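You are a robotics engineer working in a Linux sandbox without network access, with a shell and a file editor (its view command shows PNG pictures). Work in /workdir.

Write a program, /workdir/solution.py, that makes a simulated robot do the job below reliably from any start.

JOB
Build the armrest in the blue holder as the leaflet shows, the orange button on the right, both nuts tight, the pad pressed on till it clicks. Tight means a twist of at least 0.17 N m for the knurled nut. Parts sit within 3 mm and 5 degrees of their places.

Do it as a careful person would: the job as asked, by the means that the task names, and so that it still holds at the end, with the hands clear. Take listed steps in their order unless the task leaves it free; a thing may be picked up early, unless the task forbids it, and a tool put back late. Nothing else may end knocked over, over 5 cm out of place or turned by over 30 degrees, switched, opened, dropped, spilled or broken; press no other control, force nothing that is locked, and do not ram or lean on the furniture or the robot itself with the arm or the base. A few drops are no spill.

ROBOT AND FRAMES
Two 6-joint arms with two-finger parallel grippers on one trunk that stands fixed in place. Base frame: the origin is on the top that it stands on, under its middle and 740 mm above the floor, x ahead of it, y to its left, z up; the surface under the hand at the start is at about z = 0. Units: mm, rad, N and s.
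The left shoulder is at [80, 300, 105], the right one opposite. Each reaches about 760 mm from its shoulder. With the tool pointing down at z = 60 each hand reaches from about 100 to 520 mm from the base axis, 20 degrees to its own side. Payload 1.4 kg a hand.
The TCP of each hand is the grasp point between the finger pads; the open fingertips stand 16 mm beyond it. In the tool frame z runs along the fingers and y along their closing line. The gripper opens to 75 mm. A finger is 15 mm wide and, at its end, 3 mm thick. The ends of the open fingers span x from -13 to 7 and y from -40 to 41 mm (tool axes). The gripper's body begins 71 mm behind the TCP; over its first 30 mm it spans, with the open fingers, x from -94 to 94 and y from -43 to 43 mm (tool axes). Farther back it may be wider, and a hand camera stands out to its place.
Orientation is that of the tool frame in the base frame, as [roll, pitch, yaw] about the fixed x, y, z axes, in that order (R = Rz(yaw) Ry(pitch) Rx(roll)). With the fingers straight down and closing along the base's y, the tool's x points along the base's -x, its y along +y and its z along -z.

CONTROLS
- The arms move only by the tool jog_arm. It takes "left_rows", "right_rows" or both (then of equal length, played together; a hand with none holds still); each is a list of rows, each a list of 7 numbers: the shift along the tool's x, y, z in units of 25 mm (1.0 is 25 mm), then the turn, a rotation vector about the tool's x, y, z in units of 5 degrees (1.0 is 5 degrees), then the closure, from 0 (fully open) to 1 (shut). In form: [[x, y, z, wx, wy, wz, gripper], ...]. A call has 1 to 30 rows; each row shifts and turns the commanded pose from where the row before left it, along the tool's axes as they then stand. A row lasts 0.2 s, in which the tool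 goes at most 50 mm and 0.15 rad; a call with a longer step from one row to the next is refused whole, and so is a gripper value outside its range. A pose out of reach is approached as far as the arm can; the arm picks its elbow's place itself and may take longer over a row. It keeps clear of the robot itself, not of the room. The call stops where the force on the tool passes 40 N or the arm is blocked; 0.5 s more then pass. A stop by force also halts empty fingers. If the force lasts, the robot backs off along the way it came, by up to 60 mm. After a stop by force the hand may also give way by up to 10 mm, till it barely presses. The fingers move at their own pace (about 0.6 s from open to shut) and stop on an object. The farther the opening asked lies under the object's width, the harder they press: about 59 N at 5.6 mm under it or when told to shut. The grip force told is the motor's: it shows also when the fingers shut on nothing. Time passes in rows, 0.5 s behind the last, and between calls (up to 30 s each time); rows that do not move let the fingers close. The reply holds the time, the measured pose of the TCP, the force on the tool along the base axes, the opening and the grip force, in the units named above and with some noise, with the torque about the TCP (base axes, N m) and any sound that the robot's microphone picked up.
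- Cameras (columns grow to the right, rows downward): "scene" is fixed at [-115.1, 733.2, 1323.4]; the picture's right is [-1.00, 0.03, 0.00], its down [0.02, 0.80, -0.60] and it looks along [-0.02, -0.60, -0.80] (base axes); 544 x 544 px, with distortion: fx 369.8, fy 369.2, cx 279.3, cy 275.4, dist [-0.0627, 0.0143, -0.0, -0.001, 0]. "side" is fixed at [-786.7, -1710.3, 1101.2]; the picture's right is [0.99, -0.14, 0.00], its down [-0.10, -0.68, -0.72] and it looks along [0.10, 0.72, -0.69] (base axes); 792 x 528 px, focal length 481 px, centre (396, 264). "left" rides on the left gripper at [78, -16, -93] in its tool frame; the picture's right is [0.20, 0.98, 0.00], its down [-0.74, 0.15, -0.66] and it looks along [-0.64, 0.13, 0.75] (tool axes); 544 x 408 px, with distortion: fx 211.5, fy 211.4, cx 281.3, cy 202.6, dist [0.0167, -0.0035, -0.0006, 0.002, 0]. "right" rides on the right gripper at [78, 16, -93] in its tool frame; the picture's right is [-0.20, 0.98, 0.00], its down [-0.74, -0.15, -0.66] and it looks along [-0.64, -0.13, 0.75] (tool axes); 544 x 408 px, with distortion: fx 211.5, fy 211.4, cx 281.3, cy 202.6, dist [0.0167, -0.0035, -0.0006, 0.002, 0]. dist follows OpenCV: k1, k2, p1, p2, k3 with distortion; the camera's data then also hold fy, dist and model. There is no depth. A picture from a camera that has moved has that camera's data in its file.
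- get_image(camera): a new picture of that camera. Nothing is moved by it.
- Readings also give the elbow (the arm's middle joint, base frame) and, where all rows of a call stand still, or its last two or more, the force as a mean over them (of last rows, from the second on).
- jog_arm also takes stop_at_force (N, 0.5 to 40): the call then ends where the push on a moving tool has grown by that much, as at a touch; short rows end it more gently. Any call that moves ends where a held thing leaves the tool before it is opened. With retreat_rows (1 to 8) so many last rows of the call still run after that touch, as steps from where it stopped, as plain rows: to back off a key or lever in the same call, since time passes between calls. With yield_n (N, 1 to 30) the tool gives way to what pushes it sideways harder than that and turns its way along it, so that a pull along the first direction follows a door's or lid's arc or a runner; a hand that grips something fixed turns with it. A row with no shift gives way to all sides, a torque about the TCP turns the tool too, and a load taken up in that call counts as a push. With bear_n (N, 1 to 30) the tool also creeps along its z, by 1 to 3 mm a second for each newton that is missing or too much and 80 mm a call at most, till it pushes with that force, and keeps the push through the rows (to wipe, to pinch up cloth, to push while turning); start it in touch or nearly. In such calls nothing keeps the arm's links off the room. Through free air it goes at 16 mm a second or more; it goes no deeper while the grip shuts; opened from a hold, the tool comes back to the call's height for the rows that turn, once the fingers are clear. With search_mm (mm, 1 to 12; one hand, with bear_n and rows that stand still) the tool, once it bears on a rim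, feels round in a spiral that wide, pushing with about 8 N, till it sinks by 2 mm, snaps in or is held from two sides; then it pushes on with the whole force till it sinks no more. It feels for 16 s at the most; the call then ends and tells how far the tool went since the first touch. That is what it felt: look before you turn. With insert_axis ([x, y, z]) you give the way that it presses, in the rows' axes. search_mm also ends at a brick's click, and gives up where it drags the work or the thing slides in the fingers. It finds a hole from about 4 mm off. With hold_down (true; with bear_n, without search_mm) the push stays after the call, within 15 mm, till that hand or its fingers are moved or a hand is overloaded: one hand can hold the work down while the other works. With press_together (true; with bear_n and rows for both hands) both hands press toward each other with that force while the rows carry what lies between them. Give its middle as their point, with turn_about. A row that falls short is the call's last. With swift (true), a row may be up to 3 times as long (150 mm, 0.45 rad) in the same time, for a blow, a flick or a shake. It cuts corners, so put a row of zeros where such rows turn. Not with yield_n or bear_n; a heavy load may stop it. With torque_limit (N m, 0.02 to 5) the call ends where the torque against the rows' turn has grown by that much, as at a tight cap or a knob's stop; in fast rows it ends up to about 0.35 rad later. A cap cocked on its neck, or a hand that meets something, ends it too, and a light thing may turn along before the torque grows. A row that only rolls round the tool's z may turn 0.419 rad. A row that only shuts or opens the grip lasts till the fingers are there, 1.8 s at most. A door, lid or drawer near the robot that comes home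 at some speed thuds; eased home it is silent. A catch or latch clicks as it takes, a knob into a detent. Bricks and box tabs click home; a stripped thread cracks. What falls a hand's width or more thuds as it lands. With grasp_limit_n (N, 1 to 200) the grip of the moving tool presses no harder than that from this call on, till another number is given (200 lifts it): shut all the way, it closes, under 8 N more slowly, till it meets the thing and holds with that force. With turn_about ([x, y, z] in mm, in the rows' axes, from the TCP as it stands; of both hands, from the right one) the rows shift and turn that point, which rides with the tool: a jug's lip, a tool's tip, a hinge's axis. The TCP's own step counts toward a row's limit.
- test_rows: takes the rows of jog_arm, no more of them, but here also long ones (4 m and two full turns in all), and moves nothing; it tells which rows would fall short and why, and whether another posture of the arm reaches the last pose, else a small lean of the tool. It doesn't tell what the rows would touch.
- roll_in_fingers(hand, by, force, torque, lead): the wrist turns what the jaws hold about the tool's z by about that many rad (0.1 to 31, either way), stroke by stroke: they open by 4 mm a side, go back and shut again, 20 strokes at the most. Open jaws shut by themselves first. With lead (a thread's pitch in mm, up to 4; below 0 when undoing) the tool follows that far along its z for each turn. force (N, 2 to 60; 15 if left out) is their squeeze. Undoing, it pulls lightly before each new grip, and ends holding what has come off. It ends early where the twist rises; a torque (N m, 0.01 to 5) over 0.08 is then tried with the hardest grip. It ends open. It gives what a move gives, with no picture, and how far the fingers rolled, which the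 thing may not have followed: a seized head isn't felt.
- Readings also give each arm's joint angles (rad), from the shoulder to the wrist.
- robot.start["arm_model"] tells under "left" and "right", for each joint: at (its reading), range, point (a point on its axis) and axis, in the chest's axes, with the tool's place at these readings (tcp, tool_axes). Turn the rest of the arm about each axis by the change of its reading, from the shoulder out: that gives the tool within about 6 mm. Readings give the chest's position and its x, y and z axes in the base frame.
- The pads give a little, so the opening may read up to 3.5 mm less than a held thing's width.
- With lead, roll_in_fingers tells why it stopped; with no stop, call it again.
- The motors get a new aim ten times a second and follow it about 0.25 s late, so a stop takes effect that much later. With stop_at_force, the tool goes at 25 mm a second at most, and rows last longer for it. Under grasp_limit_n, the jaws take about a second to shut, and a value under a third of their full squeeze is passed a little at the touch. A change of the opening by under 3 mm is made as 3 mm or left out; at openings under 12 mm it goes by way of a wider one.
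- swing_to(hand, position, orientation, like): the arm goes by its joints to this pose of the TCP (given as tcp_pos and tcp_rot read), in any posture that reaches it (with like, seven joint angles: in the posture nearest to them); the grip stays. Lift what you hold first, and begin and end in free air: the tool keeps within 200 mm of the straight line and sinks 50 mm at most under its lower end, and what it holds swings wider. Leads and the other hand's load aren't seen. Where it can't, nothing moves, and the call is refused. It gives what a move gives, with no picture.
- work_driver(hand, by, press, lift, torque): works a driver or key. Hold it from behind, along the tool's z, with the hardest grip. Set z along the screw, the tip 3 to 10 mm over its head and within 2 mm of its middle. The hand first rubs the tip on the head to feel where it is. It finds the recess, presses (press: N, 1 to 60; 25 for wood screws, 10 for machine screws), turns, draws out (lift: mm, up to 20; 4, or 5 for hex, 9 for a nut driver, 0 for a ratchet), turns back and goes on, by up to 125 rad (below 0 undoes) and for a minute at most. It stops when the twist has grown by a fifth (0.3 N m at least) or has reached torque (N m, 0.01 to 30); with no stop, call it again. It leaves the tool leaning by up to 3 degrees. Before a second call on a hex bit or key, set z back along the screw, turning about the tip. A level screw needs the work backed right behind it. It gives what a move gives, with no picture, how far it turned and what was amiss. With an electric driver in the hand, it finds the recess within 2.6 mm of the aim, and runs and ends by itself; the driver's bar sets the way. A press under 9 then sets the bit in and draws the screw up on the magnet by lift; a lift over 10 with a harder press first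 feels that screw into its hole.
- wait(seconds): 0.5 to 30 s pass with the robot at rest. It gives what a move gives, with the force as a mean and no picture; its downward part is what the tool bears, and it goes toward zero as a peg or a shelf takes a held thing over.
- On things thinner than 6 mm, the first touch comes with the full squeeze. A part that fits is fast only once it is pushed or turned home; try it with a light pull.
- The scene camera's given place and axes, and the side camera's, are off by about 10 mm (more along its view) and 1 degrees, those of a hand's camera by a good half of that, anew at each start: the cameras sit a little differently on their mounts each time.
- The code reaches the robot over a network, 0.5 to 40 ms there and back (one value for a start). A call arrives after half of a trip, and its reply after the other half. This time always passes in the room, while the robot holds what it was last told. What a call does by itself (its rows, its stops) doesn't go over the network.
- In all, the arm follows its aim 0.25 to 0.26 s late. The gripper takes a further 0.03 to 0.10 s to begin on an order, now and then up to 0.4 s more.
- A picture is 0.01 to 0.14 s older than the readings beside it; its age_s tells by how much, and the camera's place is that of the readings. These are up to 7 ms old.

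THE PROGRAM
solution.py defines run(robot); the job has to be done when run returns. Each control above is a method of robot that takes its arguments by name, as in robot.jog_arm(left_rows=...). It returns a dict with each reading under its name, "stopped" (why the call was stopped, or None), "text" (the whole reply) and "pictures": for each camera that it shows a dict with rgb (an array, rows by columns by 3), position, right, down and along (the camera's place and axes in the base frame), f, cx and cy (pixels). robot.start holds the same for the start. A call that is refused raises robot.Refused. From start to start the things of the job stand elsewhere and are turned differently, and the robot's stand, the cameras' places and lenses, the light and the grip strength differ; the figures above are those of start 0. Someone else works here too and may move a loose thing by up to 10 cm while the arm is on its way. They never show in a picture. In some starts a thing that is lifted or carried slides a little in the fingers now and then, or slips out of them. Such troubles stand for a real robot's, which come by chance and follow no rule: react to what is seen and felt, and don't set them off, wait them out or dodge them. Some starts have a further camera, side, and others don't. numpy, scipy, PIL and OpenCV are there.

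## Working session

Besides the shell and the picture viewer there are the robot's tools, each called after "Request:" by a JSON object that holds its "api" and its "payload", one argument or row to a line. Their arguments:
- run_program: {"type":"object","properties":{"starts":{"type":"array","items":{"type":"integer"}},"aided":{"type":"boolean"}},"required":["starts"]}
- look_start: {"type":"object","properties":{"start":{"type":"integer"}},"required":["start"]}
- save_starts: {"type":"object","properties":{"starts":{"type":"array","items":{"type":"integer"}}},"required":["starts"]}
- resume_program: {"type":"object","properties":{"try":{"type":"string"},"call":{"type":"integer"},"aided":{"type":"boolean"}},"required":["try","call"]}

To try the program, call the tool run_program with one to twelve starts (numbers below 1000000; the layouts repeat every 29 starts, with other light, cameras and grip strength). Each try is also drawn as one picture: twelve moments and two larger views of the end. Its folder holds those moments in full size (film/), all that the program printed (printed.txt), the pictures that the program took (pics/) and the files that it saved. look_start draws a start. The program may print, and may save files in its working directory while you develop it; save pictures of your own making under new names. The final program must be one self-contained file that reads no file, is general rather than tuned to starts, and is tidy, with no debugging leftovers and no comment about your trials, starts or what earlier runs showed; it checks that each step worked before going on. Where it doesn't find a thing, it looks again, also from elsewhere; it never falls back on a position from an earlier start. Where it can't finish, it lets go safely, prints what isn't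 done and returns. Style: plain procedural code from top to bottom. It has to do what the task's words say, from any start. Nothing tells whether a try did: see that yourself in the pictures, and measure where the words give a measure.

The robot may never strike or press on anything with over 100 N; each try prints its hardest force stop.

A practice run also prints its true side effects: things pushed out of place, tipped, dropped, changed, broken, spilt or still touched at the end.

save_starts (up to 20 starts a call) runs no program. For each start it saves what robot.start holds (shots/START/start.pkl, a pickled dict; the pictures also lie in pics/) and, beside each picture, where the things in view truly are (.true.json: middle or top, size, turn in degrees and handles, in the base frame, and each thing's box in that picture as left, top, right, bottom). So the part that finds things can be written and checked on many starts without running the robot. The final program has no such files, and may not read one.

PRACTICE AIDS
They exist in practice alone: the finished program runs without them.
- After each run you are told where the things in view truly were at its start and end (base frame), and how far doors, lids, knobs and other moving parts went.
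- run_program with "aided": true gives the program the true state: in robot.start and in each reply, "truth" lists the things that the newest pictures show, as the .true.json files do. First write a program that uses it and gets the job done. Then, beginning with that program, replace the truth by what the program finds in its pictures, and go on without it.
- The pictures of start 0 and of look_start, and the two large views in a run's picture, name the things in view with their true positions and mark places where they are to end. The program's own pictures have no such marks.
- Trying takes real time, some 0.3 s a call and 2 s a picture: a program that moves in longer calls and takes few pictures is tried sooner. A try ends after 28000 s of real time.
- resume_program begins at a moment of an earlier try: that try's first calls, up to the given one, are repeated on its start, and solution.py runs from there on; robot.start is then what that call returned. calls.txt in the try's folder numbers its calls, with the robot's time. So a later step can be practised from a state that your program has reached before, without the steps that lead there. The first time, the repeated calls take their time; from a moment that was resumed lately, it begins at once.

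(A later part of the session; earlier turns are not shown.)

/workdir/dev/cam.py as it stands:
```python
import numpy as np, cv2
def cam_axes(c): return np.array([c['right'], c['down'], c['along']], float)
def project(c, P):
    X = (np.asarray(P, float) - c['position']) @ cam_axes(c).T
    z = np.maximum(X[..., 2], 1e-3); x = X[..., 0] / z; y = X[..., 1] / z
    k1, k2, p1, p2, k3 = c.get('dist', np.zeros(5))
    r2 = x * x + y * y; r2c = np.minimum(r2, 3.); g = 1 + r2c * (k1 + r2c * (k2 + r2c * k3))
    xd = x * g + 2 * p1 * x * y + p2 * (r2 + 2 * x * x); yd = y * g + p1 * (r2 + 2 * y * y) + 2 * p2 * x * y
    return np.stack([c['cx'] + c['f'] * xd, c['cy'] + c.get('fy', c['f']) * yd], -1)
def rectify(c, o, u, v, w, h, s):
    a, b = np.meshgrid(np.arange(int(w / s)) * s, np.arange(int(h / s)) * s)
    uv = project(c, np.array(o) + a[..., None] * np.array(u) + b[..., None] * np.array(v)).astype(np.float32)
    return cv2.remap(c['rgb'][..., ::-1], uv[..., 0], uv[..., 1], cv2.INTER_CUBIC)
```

```bash
cd /workdir; cat dev/build.py dev/lib.py dev/spy.py dev/x_phys.py dev/x_pad.py dev/replay.py dev/sfm.py dev/lay.py
```

```text
"""build.py [extra dev files...] [ck=path] [NAME=value]: concatenates src/*.py (+ dev files) into solution.py and dev/sol.py"""
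import sys,glob,os,pickle
os.chdir('/workdir')
src=''.join(open(f).read() for f in sorted(glob.glob('src/*.py')))
open('dev/sol.py','w').write(src)
args=sys.argv[1:]
if args==['final']: open('solution.py','w').write(src)
elif args:
    extra='\n\nRESUME = None\n'
    for a in args:
        if a.startswith('ck='):
            b=open(a[3:],'rb').read(); extra+=f'RESUME = {b!r}\n'; print('resume call',pickle.loads(b)[0])
        elif '=' in a: extra+=a+'\n'
    extra+=''.join('\n\n'+open('dev/'+f).read() for f in args if '=' not in f)
    open('solution.py','w').write(src+extra)
import pickle, time
LOG = []
ERR0 = {'left': np.r_[np.array([1.67, .39, -.05, -2.55, .54, -.88]) * DEG, USUAL_ERRORS[6:18], -4.37, -.46, -6.56, np.array([.07, -.15, .22]) * DEG, -3.42, -.78, 2.03, -.06 * DEG, -.78 * DEG, 0],
        'right': np.r_[np.array([-2.04, .04, .25, 2.27, -2.17, -.28]) * DEG, USUAL_ERRORS[6:18], -3.95, -2.48, 2.3, np.array([-.2, -.41, -.03]) * DEG, 1.92, -1.98, -2.8, -.12 * DEG, -.59 * DEG, 0]}
TRUE0 = inverse(frame((.3, -1.63, 0), turn(2, 1.406 * DEG)))
NAMES = {'arm bracket': 'bracket', 'guide sleeve': 'sleeve', 'arm column': 'column', 'height button': 'button', 'button spring': 'spring', 'head cover': 'cover',
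         'knurled nut': 'nut', 'arm pad': 'pad', 'column stand': 'stand', 'fittings board': 'board', 'leaflet': 'leaflet'}
np.set_printoptions(precision=2, suppress=True, linewidth=170)
def truth_things(truth):
    out = {}
    if isinstance(truth, dict): truth = truth['things']
    for t in truth:
        k = NAMES[t['name']]; sh = SHAPES[k]
        R = turn(2, (t['yaw'] + (90 if k == 'bracket' else 0)) * DEG)
        name = k if k != 'nut' or 'nut' not in out else 'nut2'
        out[name] = SimpleNamespace(name=name, shape=sh, pose=frame(np.array(t['centre']) - R @ sh.middle, R), hand=None)
    return out
def dump(): pickle.dump(LOG, open('log.pkl', 'wb'))
def load_shots(L):
    """shots from a log of pictures with readings"""
    out = []; rb = state.robot
    for x in L:
        if x['kind'] != 'pic': continue
        note(x['rd'])
        for h in HANDS: state.arms[h].way = x['way'][h]
        state.robot = SimpleNamespace(get_image=lambda camera: {'pictures': {camera: x['pic']}})
        out.append(take(x['c'])); out[-1].what = x.get('what')
    state.robot = rb
    return out
def draw(shot, things, s=2, others=None, crop=None):
    im = cv2.resize((255 * (shot.rgb[:FREE_ROWS + 10, :, ::-1] / 255.) ** .8).astype(np.uint8), None, fx=s, fy=s, interpolation=cv2.INTER_CUBIC)
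    for t in things:
        idx, o = visible_edges(shot, t, others)
        if not len(idx): continue
        m = match_edges(shot, t, idx, 2)
        for p, off, bel in zip(m.pixels, m.offset, m.belief):
            col = (0, 255, 0) if abs(off) < .7 and bel > .4 else (255, 120, 0) if bel <= .4 else (0, 0, 255)
            cv2.circle(im, tuple(((p + .5) * s * 16 - 8).round().astype(int)), 14, col, -1, cv2.LINE_AA, 4)
    if crop is not None:
        c = (project(shot, crop[0][None])[0][0] + .5) * s
        im = cv2.getRectSubPix(im, (int(crop[1] * s), int(crop[2] * s)), tuple(c.round()))
    return im[::-1, ::-1].copy()
import base64, zlib, traceback
class Spy:
    """counts and logs the calls"""
    def __init__(s, robot, n=0): s.r, s.n, s.start, s.Refused = robot, n, robot.start, robot.Refused
    def __getattr__(s, name):
        def call(**kw):
            try: r = getattr(s.r, name)(**kw)
            except s.r.Refused as e:
                print('REFUSED', name, e); raise
            s.n += 1
            if name != 'get_image':
                if r.get('stopped'): print('   STOP', s.n, r['stopped'])
                if 'out of reach' in r['text']: print('   SHORT', s.n, r['text'][r['text'].find('out of reach'):].split('\n')[0])
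                i = r['text'].find('sound')
                if i >= 0: print('   SOUND', s.n, r['text'][i:i + 100].split('\n')[0])
            LOG.append(dict(n=s.n, name=name, kw=kw, r={k: v for k, v in r.items() if k != 'pictures'}))
            return r
        return call
def freeze():
    things = {k: {**vars(t), 'shape': [n for n, s in SHAPES.items() if s is t.shape][0]} for k, t in state.things.items()}
    arms = {h: {**vars(a), 'load': a.load and a.load.name, 'stance': None} for h, a in state.arms.items()}
    extra = {k: v for k, v in vars(state).items() if k not in ('robot', 'things', 'arms', 'shots', 'reading')}
    return pickle.dumps((getattr(state.robot, 'n', 0), things, arms, extra))
def thaw(blob):
    n, things, arms, extra = pickle.loads(blob)
    state.things = {k: SimpleNamespace(**{**t, 'shape': SHAPES[t['shape']]}) for k, t in things.items()}
    state.arms = {h: SimpleNamespace(**{**a, 'load': a['load'] and state.things[a['load']]}) for h, a in arms.items()}
    vars(state).update(extra)
    return n
def checkpoint(name):
    open(f'ck_{name}.pkl', 'wb').write(freeze()); print('== checkpoint', name, 'call', state.robot.n, 't', state.reading['t'], 'cpu', round(time.process_time()))
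_take, _fit = take, fit
def take(hand):
    s = _take(hand); s.n = getattr(state.robot, 'n', 0); return s
FITS = []
def fit(shots, things, spreads, **kw):
    rec = None
    if len(shots) <= 2:
        rec = dict(state=freeze(), shots=pickle.dumps([{k: v for k, v in vars(s).items() if k not in ('rgb', 'tones', 'colours', 'maps')} for s in shots]), things=[getattr(t, 'name', '') for t in things], spreads=spreads, kw={k: v for k, v in kw.items() if k != 'others'}, n=getattr(shots[-1], 'n', 0))
    out = _fit(shots, things, spreads, **kw)
    if rec: rec['after'] = [t.pose for t in things]; rec['drift'] = {h: s.drift for h, s in shots[-1].stances.items()}; FITS.append(rec)
    return out
LAGS = []
_learn = learn_lag
def learn_lag(hand, command, ways, moved):
    a = state.arms[hand]; LAGS.append(dict(hand=hand, command=command, ways=ways, moved=moved, motors=a.motors, burden=a.burden, load=a.load and a.load.name, lag=a.lag, n=state.robot.n))
    _learn(hand, command, ways, moved)
def dump(): pickle.dump((LOG, FITS), open('log.pkl', 'wb')); pickle.dump(LAGS, open('lags.pkl', 'wb'))
Z90 = turn(2, -np.pi / 2)
STEPS = [('bracket', 'holder', frame((0, 0, 11.7)), 31, 1.3, 0), ('sleeve', 'bracket', frame((0, 0, 48), Z90), 117, 1., 28),
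         ('column', 'bracket', frame((0, 0, 88), Z90), 77, 1., 41), ('button', 'column', frame((47, 0, 79)), 22, 1.5, 3),
         ('spring', 'button', frame((0, 0, 30)), 7.2, 1., 1), ('cover', 'column', frame((0, 0, 99)), 36, .9, 0)]
def run(robot):
    state.robot = Spy(robot)
    if RESUME:
        state.robot.n = thaw(RESUME); note(robot.start)
    else:
        connect(state.robot)
        for h in HANDS: state.arms[h].errors = np.array(ERR0[h])
        note(robot.start)
        state.things = truth_things(robot.start['truth'])
        for t in state.things.values(): t.pose = TRUE0 @ t.pose
        state.things['holder'] = SimpleNamespace(name='holder', shape=SHAPES['holder'], pose=frame((276.75, -3.56, 0), turn(2, -1.3 * DEG)), hand=None)
        state.things['leaflet'].pose[0, 3] += 10
        for h in HANDS: play(h, rows_for(h, [state.arms[h].motors - (0, .35, 0, 0, 0, 0)]))
        state.step = 0
    try:
        while state.step < UNTIL:
            name, base, seat, entry, tol, stop = STEPS[state.step]
            thing, base = state.things[name], state.things[base]
            if not thing.hand:
                state.move = fetch(thing, shifted(base.pose @ seat, UP * stop), entry + 12 - stop)
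                checkpoint(name + '_held')
            move = state.move
            guide_on(move.hand, base, seat, entry, tol, stop)
            let_go(move.hand, move.width)
            p = spun(thing.shape, base.pose @ seat); thing.pose = p[(p[:, :3, 0] @ thing.pose[:3, 0]).argmax()]
            shots = [take(h) for h in HANDS]; before = thing.pose
            fit(shots, [thing, base], [(2, 2, 5, 1, 1, 1), ON_SEAT])
            print('  seated', name, gap(base.pose @ seat, thing.pose), np.array(support(shots, thing)), state.arms[move.hand].lag * 1e3)
            state.step += 1
            checkpoint(name)
    except Exception: traceback.print_exc(file=__import__('sys').stdout)
    finally: dump()
def run(robot):
    state.robot = Spy(robot)
    state.robot.n = thaw(RESUME); note(robot.start)
    try:
        cover = state.things['cover']; pad = state.things['pad']; hand = 'right'; arm = state.arms[hand]
        top = carry(pad.pose, (0, 0, 31))
        R = pointing(np.arctan2(*(top - FOOT[hand])[1::-1]), 32 * DEG)
        T = frame(top - R @ (5, 0, 15.6), R)
        set_fingers(hand, 8)
        travel(hand, solve_joints(hand, shifted(T, UP * 12)))
        steer(hand, shifted(T, UP * 3), GRIP_TOLERANCE)
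        m = motor_angles(hand, solve_joints(hand, np.array([shifted(T, UP * z) for z in (0, -2)])))
        drive(hand, m, free=False); last = 0
        for f in (6, 12, 17, 22, 27, 32):
            st = drive(hand, np.repeat(m[-1:], 3, 0), free=False, push=np.linspace(last, f, 4)[1:]); last = f
            shots = [take('left')]
            fit(shots, [pad, cover], [(1, 1, 3, 1, 1, 1), ON_SEAT])
            print(f, st, gap(T, arm.pose) / (1, 1, 1, DEG, DEG, DEG), state.reading['right_ft_force'], gap(cover.pose, pad.pose)[:3], cover.pose[:3, 3], state.reading['text'].split('\n')[-2:])
            if st: break
        drive(hand, np.repeat(m[-1:], 4, 0), free=False, push=np.linspace(last, 0, 5)[1:])
        glide(hand, np.r_[0, 0, 20, 0, 0, 0.])
        shots = [take(h) for h in HANDS]
        fit(shots, [pad, cover], [(2, 2, 5, 1, 1, 1), ON_SEAT])
        print('  seated', gap(cover.pose, pad.pose), np.array(support(shots, pad)))
    except Exception: traceback.print_exc(file=__import__('sys').stdout)
    finally: dump()
"""replay.py RUN n1 n2 ...: overlays of the logged fits whose last picture has these call numbers"""
import sys, glob, os
src=open('sol.py').read(); exec(src); exec(open('lib.py').read()); exec(open('spy.py').read())
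from mont import mont
def rundir(r): return glob.glob(f'../runs/{int(r):03d}_*')[0]
_P={}
def picture(d, n, hand):
    if d not in _P:
        calls=[x['n'] for x in pickle.load(open(d+'/log.pkl','rb'))[0] if x['name']=='get_image']
        files=sorted([f for f in glob.glob(d+'/pics/*.png') if int(os.path.basename(f).split('_')[0])>0], key=lambda f:int(os.path.basename(f).split('_')[0]))
        _P[d]=dict(zip(calls[::-1],files[::-1]))
    assert hand in _P[d][n]
    return cv2.imread(_P[d][n])[:,:,::-1].copy()
def restore(d, rec):
    thaw(rec['state'])
    shots=[SimpleNamespace(**s) for s in pickle.loads(rec['shots'])]
    for s in shots:
        s.rgb=picture(d,s.n,s.hand); s.tones=tones_of(s.rgb); s.maps={}
        for z in s.stances.values(): z.burden=getattr(z,'burden',np.r_[0,0,0,getattr(z,'mass',0)])
        place_shot(s)
    return shots,[state.things.get(n) for n in rec['things']]
if __name__=='__main__':
    d=rundir(sys.argv[1]); LOG,F=pickle.load(open(d+'/log.pkl','rb'))
    print([(f['n'],f['things'][0] if f['things'] else '') for f in F] if len(sys.argv)<3 else '')
    ims=[];lab=[]
    for n in sys.argv[2:]:
        rec=[f for f in F if f['n']==int(n.rstrip('br'))][-1]
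        shots,things=restore(d,rec)
        if n[-1]=='r': _fit(shots,things,rec['spreads'],**rec['kw'])
        elif n[-1]!='b':
            for t,p in zip(things,rec['after']): t.pose=p
            for h,x in rec['drift'].items(): shots[-1].stances[h].drift=x
        for s in shots:
            place_shot(s); ims.append(draw(s,things,s=1.75)); lab.append(f'{n} {s.hand}')
    if ims: mont(ims,2,'../view/a.png',lab)
import pickle,sys,cv2,numpy as np,itertools
from b import *
from cam import *
import scipy.sparse as sp, scipy.sparse.linalg as spl
np.set_printoptions(precision=2,suppress=True,linewidth=170)
run=sys.argv[1]
L=[x for x in pickle.load(open(f'../runs/{run}/log.pkl','rb')) if x['kind']=='pic']
def K(c): return np.array([[c['f'],0,c['cx']],[0,c['fy'],c['cy']],[0,0,1]])
mask={}
for h in SIDE:
    st=np.array([cv2.cvtColor(x['pic']['rgb'],cv2.COLOR_RGB2GRAY) for x in L if x['c']==h])
    m=(np.percentile(st,75,axis=0)<(np.median(st[:,:100])*.72)).astype(np.uint8)
    m[:120]=0
    mask[h]=(1-cv2.dilate(m,np.ones((13,13),np.uint8)))*255
cv2.imwrite('../view/mask.png',np.hstack(list(mask.values())))
sift=cv2.SIFT_create(1500,contrastThreshold=.02)
F=[]
for x in L:
    g=cv2.cvtColor(x['pic']['rgb'],cv2.COLOR_RGB2GRAY)
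    k,d=sift.detectAndCompute(g,mask[x['c']])
    d=np.sqrt(d/d.sum(1,keepdims=True))
    uv=np.array([q.pt for q in k])-.25
    n=cv2.undistortPoints(uv[:,None],K(x['pic']),x['pic']['dist'])[:,0]
    F.append((n,d))
Rs=np.array([Rot.from_matrix(cam_axes(x['pic']).T).as_matrix() for x in L]); Cs=np.array([x['pic']['position'] for x in L])
bf=cv2.BFMatcher()
par={}
def find(a):
    while par.setdefault(a,a)!=a: a=par[a]
    return a
for i,j in itertools.combinations(range(len(L)),2):
    m=[a for a,b in bf.knnMatch(F[i][1],F[j][1],k=2) if a.distance<.75*b.distance]
    if len(m)<10: continue
    a=np.array([q.queryIdx for q in m]);b=np.array([q.trainIdx for q in m])
    E,inl=cv2.findEssentialMat(F[i][0][a],F[j][0][b],np.eye(3),cv2.RANSAC,.999,1/211.)
    if inl is None or inl.sum()<10: continue
    for p,q in zip(a[inl[:,0]>0],b[inl[:,0]>0]): par[find((i,p))]=find((j,q))
tr={}
for k in list(par): tr.setdefault(find(k),[]).append(k)
obs=[];X=[]
for t in tr.values():
    if len(t)<3 or len({i for i,_ in t})<len(t): continue
    A=np.zeros((3,3));b=np.zeros(3)
    for i,p in t:
        d=Rs[i]@np.r_[F[i][0][p],1];d/=np.linalg.norm(d);M=np.eye(3)-np.outer(d,d);A+=M;b+=M@Cs[i]
    x=np.linalg.solve(A+1e-9*np.eye(3),b)
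    ok=True
    for i,p in t:
        y=Rs[i].T@(x-Cs[i])
        if y[2]<60 or np.linalg.norm(y[:2]/y[2]-F[i][0][p])>.3: ok=False
    if ok:
        obs+=[(i,len(X),*F[i][0][p]) for i,p in t];X.append(x)
obs=np.array(obs);X=np.array(X);ci=obs[:,0].astype(int);pi=obs[:,1].astype(int);uv=obs[:,2:]
print(len(X),len(obs),np.bincount(ci,minlength=len(L)))
def skew(v):
    z=np.zeros(len(v));return np.stack([z,-v[:,2],v[:,1],v[:,2],z,-v[:,0],-v[:,1],v[:,0],z],1).reshape(-1,3,3)
R=Rs.copy();C=Cs.copy();n=len(L)
for it,sg in enumerate([20]*5+[8]*5+[3]*8+[1]*12+[.6]*15):
    Y=np.einsum('nji,nj->ni',R[ci],X[pi]-C[ci]);z=np.maximum(Y[:,2],20)
    r=(Y[:,:2]/z[:,None]-uv)*211
    w=1/np.sqrt(1+(r**2).sum(1)/sg**2)/min(sg,3)*2
    Jp=np.zeros((len(Y),2,3));Jp[:,0,0]=Jp[:,1,1]=211/z;Jp[:,:,2]=-211*Y[:,:2]/z[:,None]**2
    JX=Jp@R[ci].transpose(0,2,1);J=np.concatenate([-JX,JX@skew(X[pi]-C[ci]),JX],2)*w[:,None,None]
    cols=np.concatenate([ci[:,None]*6+np.arange(6),n*6+pi[:,None]*3+np.arange(3)],1)
    A=sp.csr_matrix((J.ravel(),(np.repeat(np.arange(2*len(Y)),9),np.repeat(cols,2,0).ravel())),(2*len(Y),n*6+3*len(X)))
    pw=np.r_[np.tile([1/30.]*3+[1/.15]*3,n),np.ones(3*len(X))/300]**2
    pr=np.r_[np.c_[C-Cs,Rot.from_matrix(R@Rs.transpose(0,2,1)).as_rotvec()].ravel(),np.zeros(3*len(X))]
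    d=-spl.spsolve((A.T@A+sp.diags(pw)).tocsc(),A.T@(r*w[:,None]).ravel()+pw*pr)
    dc=d[:6*n].reshape(-1,6);C+=dc[:,:3];R=Rot.from_rotvec(dc[:,3:]).as_matrix()@R;X+=d[6*n:].reshape(-1,3)
e=np.linalg.norm(r,axis=1);print('med',np.median(e),(e<1).mean())
cnt=np.bincount(ci[e<1],minlength=n)
for i in range(n):
    if cnt[i]>15:
        T=pose(L[i]['rd'],L[i]['c'])[1]
        print(i,L[i]['c'],cnt[i],joints(L[i]['c'],L[i]['rd']),'dC',C[i]-Cs[i],'dR',np.degrees(Rot.from_matrix(R[i]@Rs[i].T).as_rotvec()),'tool',np.degrees(T.T@Rot.from_matrix(R[i]@Rs[i].T).as_rotvec()))
pickle.dump(dict(R=R,C=C,X=X,ci=ci[e<1],pi=pi[e<1],uv=uv[e<1],cnt=cnt),open(f'sfm_{run}.pkl','wb'))
import pickle,numpy as np
from cam import *
from truth import things
from mont import mont
ims=[]
for s in range(29):
    d=pickle.load(open(f'../shots/{s}/start.pkl','rb'))
    sc=2.2
    im=rectify(d['pictures']['scene'],[750,650,8],[0,-1,0],[-1,0,0],1300,850,sc)
    px=lambda p:(int((650-p[1])/sc),int((750-p[0])/sc))
    T=things(s)+[t for t in things(s+29) if s+29<40 and not any(t['centre']==u['centre'] for u in things(s))]
    for t in T:
        a=np.radians(t['yaw']);R=np.array([[np.cos(a),-np.sin(a)],[np.sin(a),np.cos(a)]])
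        sz=np.array(t['size'][:2])/2
        if t['name']=='arm column' and t['tilt']>45: sz[1]=67
        P=np.array([px(np.array(t['centre'][:2])+R@(sz*k)) for k in ([1,1],[1,-1],[-1,-1],[-1,1])])
        col={'arm bracket':(255,255,255),'guide sleeve':(0,255,255),'arm column':(255,0,255),'height button':(0,128,255),'button spring':(0,255,0),'knurled nut':(0,0,255)}.get(t['name'],(255,200,100))
        cv2.polylines(im,[P],True,col,1)
        if t['tilt']: cv2.putText(im,str(t['tilt']),px(t['centre']),0,.4,col,1)
    for y in (300,-300): cv2.circle(im,px((60,y)),4,(0,255,0),-1)
    ims.append(im)
mont(ims[:15],3,'../view/a.png',list(range(15)))
mont(ims[15:],3,'../view/b.png',list(range(15,29)))
for n in ('arm bracket','guide sleeve','arm column','height button','button spring','head cover','knurled nut','arm pad'):
    print(n,[(s,*map(int,t['centre']),t['tilt']) for s in range(40) for t in things(s) if t['name']==n and (t['tilt'] or t['foot_top_z'][0]>0.5 or n=='button spring')])
```

```bash
cd /workdir; ls start0/pics shots/3 shots/3/pics; cat shots/3/pics/*right*.true.json | head -c 1500; echo; cat dev/truth.py dev/mont.py; cd dev; python lay.py | cut -c1-1500
```

```text
shots/3:
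pics
start.pkl

shots/3/pics:
000_left.json
000_left.png
000_left.true.json
000_right.json
000_right.png
000_right.true.json
000_scene.json
000_scene.png
000_scene.true.json
000_side.json
000_side.png
000_side.true.json

start0/pics:
000_left.json
000_left.png
000_right.json
000_right.png
000_scene.json
000_scene.png
000_side.json
000_side.png
{"time_s": 0.0, "things": [{"name": "arm bracket", "centre": [495.0, 296.0, 83.0], "size": [50.0, 123.0, 165.0], "yaw": 73.0, "tilt": 0, "foot_top_z": [0.0, 165.0]}, {"name": "guide sleeve", "centre": [301.0, 334.0, 20.0], "size": [54.0, 24.0, 40.0], "yaw": 15.0, "tilt": 0, "foot_top_z": [0.0, 40.0]}, {"name": "arm column", "centre": [192.0, 390.0, 68.0], "size": [176.0, 40.0, 135.0], "yaw": 94.0, "tilt": 0, "foot_top_z": [0.0, 135.0]}, {"name": "height button", "centre": [168.0, 136.0, 19.0], "size": [28.0, 28.0, 37.0], "yaw": -43.0, "tilt": 0, "foot_top_z": [0.0, 37.0]}, {"name": "head cover", "centre": [338.0, -115.0, 13.0], "size": [183.0, 47.0, 26.0], "yaw": -94.0, "tilt": 0, "foot_top_z": [0.0, 26.0], "box": [371, -14, 570, 77]}, {"name": "knurled nut", "centre": [163.0, 11.0, 6.0], "size": [23.0, 23.0, 11.0], "yaw": 129.0, "tilt": 0, "foot_top_z": [0.0, 11.0]}, {"name": "knurled nut", "centre": [276.0, -98.0, 14.0], "size": [23.0, 23.0, 11.0], "yaw": 158.0, "tilt": 0, "foot_top_z": [8.0, 19.0]}, {"name": "arm pad", "centre": [440.0, -57.0, 16.0], "size": [215.0, 58.0, 31.0], "yaw": -85.0, "tilt": 0, "foot_top_z": [0.0, 31.0], "box": [405, 103, 570, 198]}, {"name": "column stand", "centre": [366.0, 500.0, 16.0], "size": [120.0, 70.0, 32.0], "yaw": -90.0, "tilt": 0, "foot_top_z": [0.0, 32.0]}, {"name": "fittings board", "centre": [256.0, -30.0, 6.0], "size": [210.0, 50.0, 12.0], "yaw": -90.0, "tilt": 0, "foot_top_z": [0.0, 12.0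]}, {"name": "leaflet", "centre": [608.0, 24
import json,glob,sys
def things(s):
    out=[]
    for c in ['scene','left','right','side']:
        try: t=json.load(open(f'/workdir/shots/{s}/pics/000_{c}.true.json'))
        except Exception: continue
        for x in t['things']:
            if not any(y['name']==x['name'] and y['centre']==x['centre'] for y in out): out.append(x)
    return out
if __name__=='__main__':
    for s in range(int(sys.argv[1]),int(sys.argv[2])):
        print(s)
        for x in things(s): print('   ',x['name'],x['centre'],x['size'],x['yaw'],x['tilt'],{k:v for k,v in x.items() if k not in('name','centre','size','yaw','tilt','box','foot_top_z')})
import sys,cv2,numpy as np
def mont(ims,cols,out,labels=None):
    h=max(i.shape[0] for i in ims); w=max(i.shape[1] for i in ims)
    rows=(len(ims)+cols-1)//cols
    M=np.zeros((rows*h,cols*w,3),np.uint8)
    for k,i in enumerate(ims):
        if i.ndim==2: i=cv2.cvtColor(i,cv2.COLOR_GRAY2BGR)
        r,c=divmod(k,cols); M[r*h:r*h+i.shape[0],c*w:c*w+i.shape[1]]=i
        if labels: cv2.putText(M,str(labels[k]),(c*w+3,r*h+14),0,0.5,(0,255,255),1)
    cv2.imwrite(out,M)
if __name__=='__main__':
    out=sys.argv[1]; cols=int(sys.argv[2]); sc=float(sys.argv[3])
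    ims=[cv2.resize(cv2.imread(f),None,fx=sc,fy=sc,interpolation=cv2.INTER_CUBIC if sc>1 else cv2.INTER_AREA) for f in sys.argv[4:]]
    mont(ims,cols,out,[f.split('/')[-1][:-4] for f in sys.argv[4:]])
arm bracket []
guide sleeve []
arm column [(2, 227, 330, 18, 86), (5, 221, 478, 80, 0), (7, 598, 311, 18, 86), (11, 585, 395, 18, 86), (12, 294, 125, 18, 86), (13, 564, 459, 18, 86), (18, 339, -64, 18, 86), (23, 343, -20, 80, 0), (31, 227, 330, 18, 86), (34, 221, 478, 80, 0), (36, 598, 311, 18, 86)]
height button [(6, 172, 122, 27, 0), (8, 245, -162, 27, 0), (14, 249, -86, 27, 0), (15, 234, -52, 27, 0), (24, 350, -258, 13, 79), (35, 172, 122, 27, 0), (37, 245, -162, 27, 0)]
button spring [(0, 463, -51, 6, 0), (4, 432, -86, 6, 0), (7, 493, 136, 6, 0), (14, 459, 114, 6, 0), (18, 395, -286, 6, 0), (23, 366, 120, 6, 0), (24, 366, -192, 6, 0), (29, 463, -51, 6, 0), (33, 432, -86, 6, 0), (36, 493, 136, 6, 0)]
head cover []
knurled nut [(3, 276, -98, 14, 0), (4, 259, -371, 11, 34), (6, 187, 9, 12, 42), (14, 216, -152, 14, 0), (15, 215, -182, 14, 0), (31, 190, -309, 14, 0), (32, 276, -98, 14, 0), (33, 259, -371, 11, 34), (35, 187, 9, 12, 42)]
arm pad []
```

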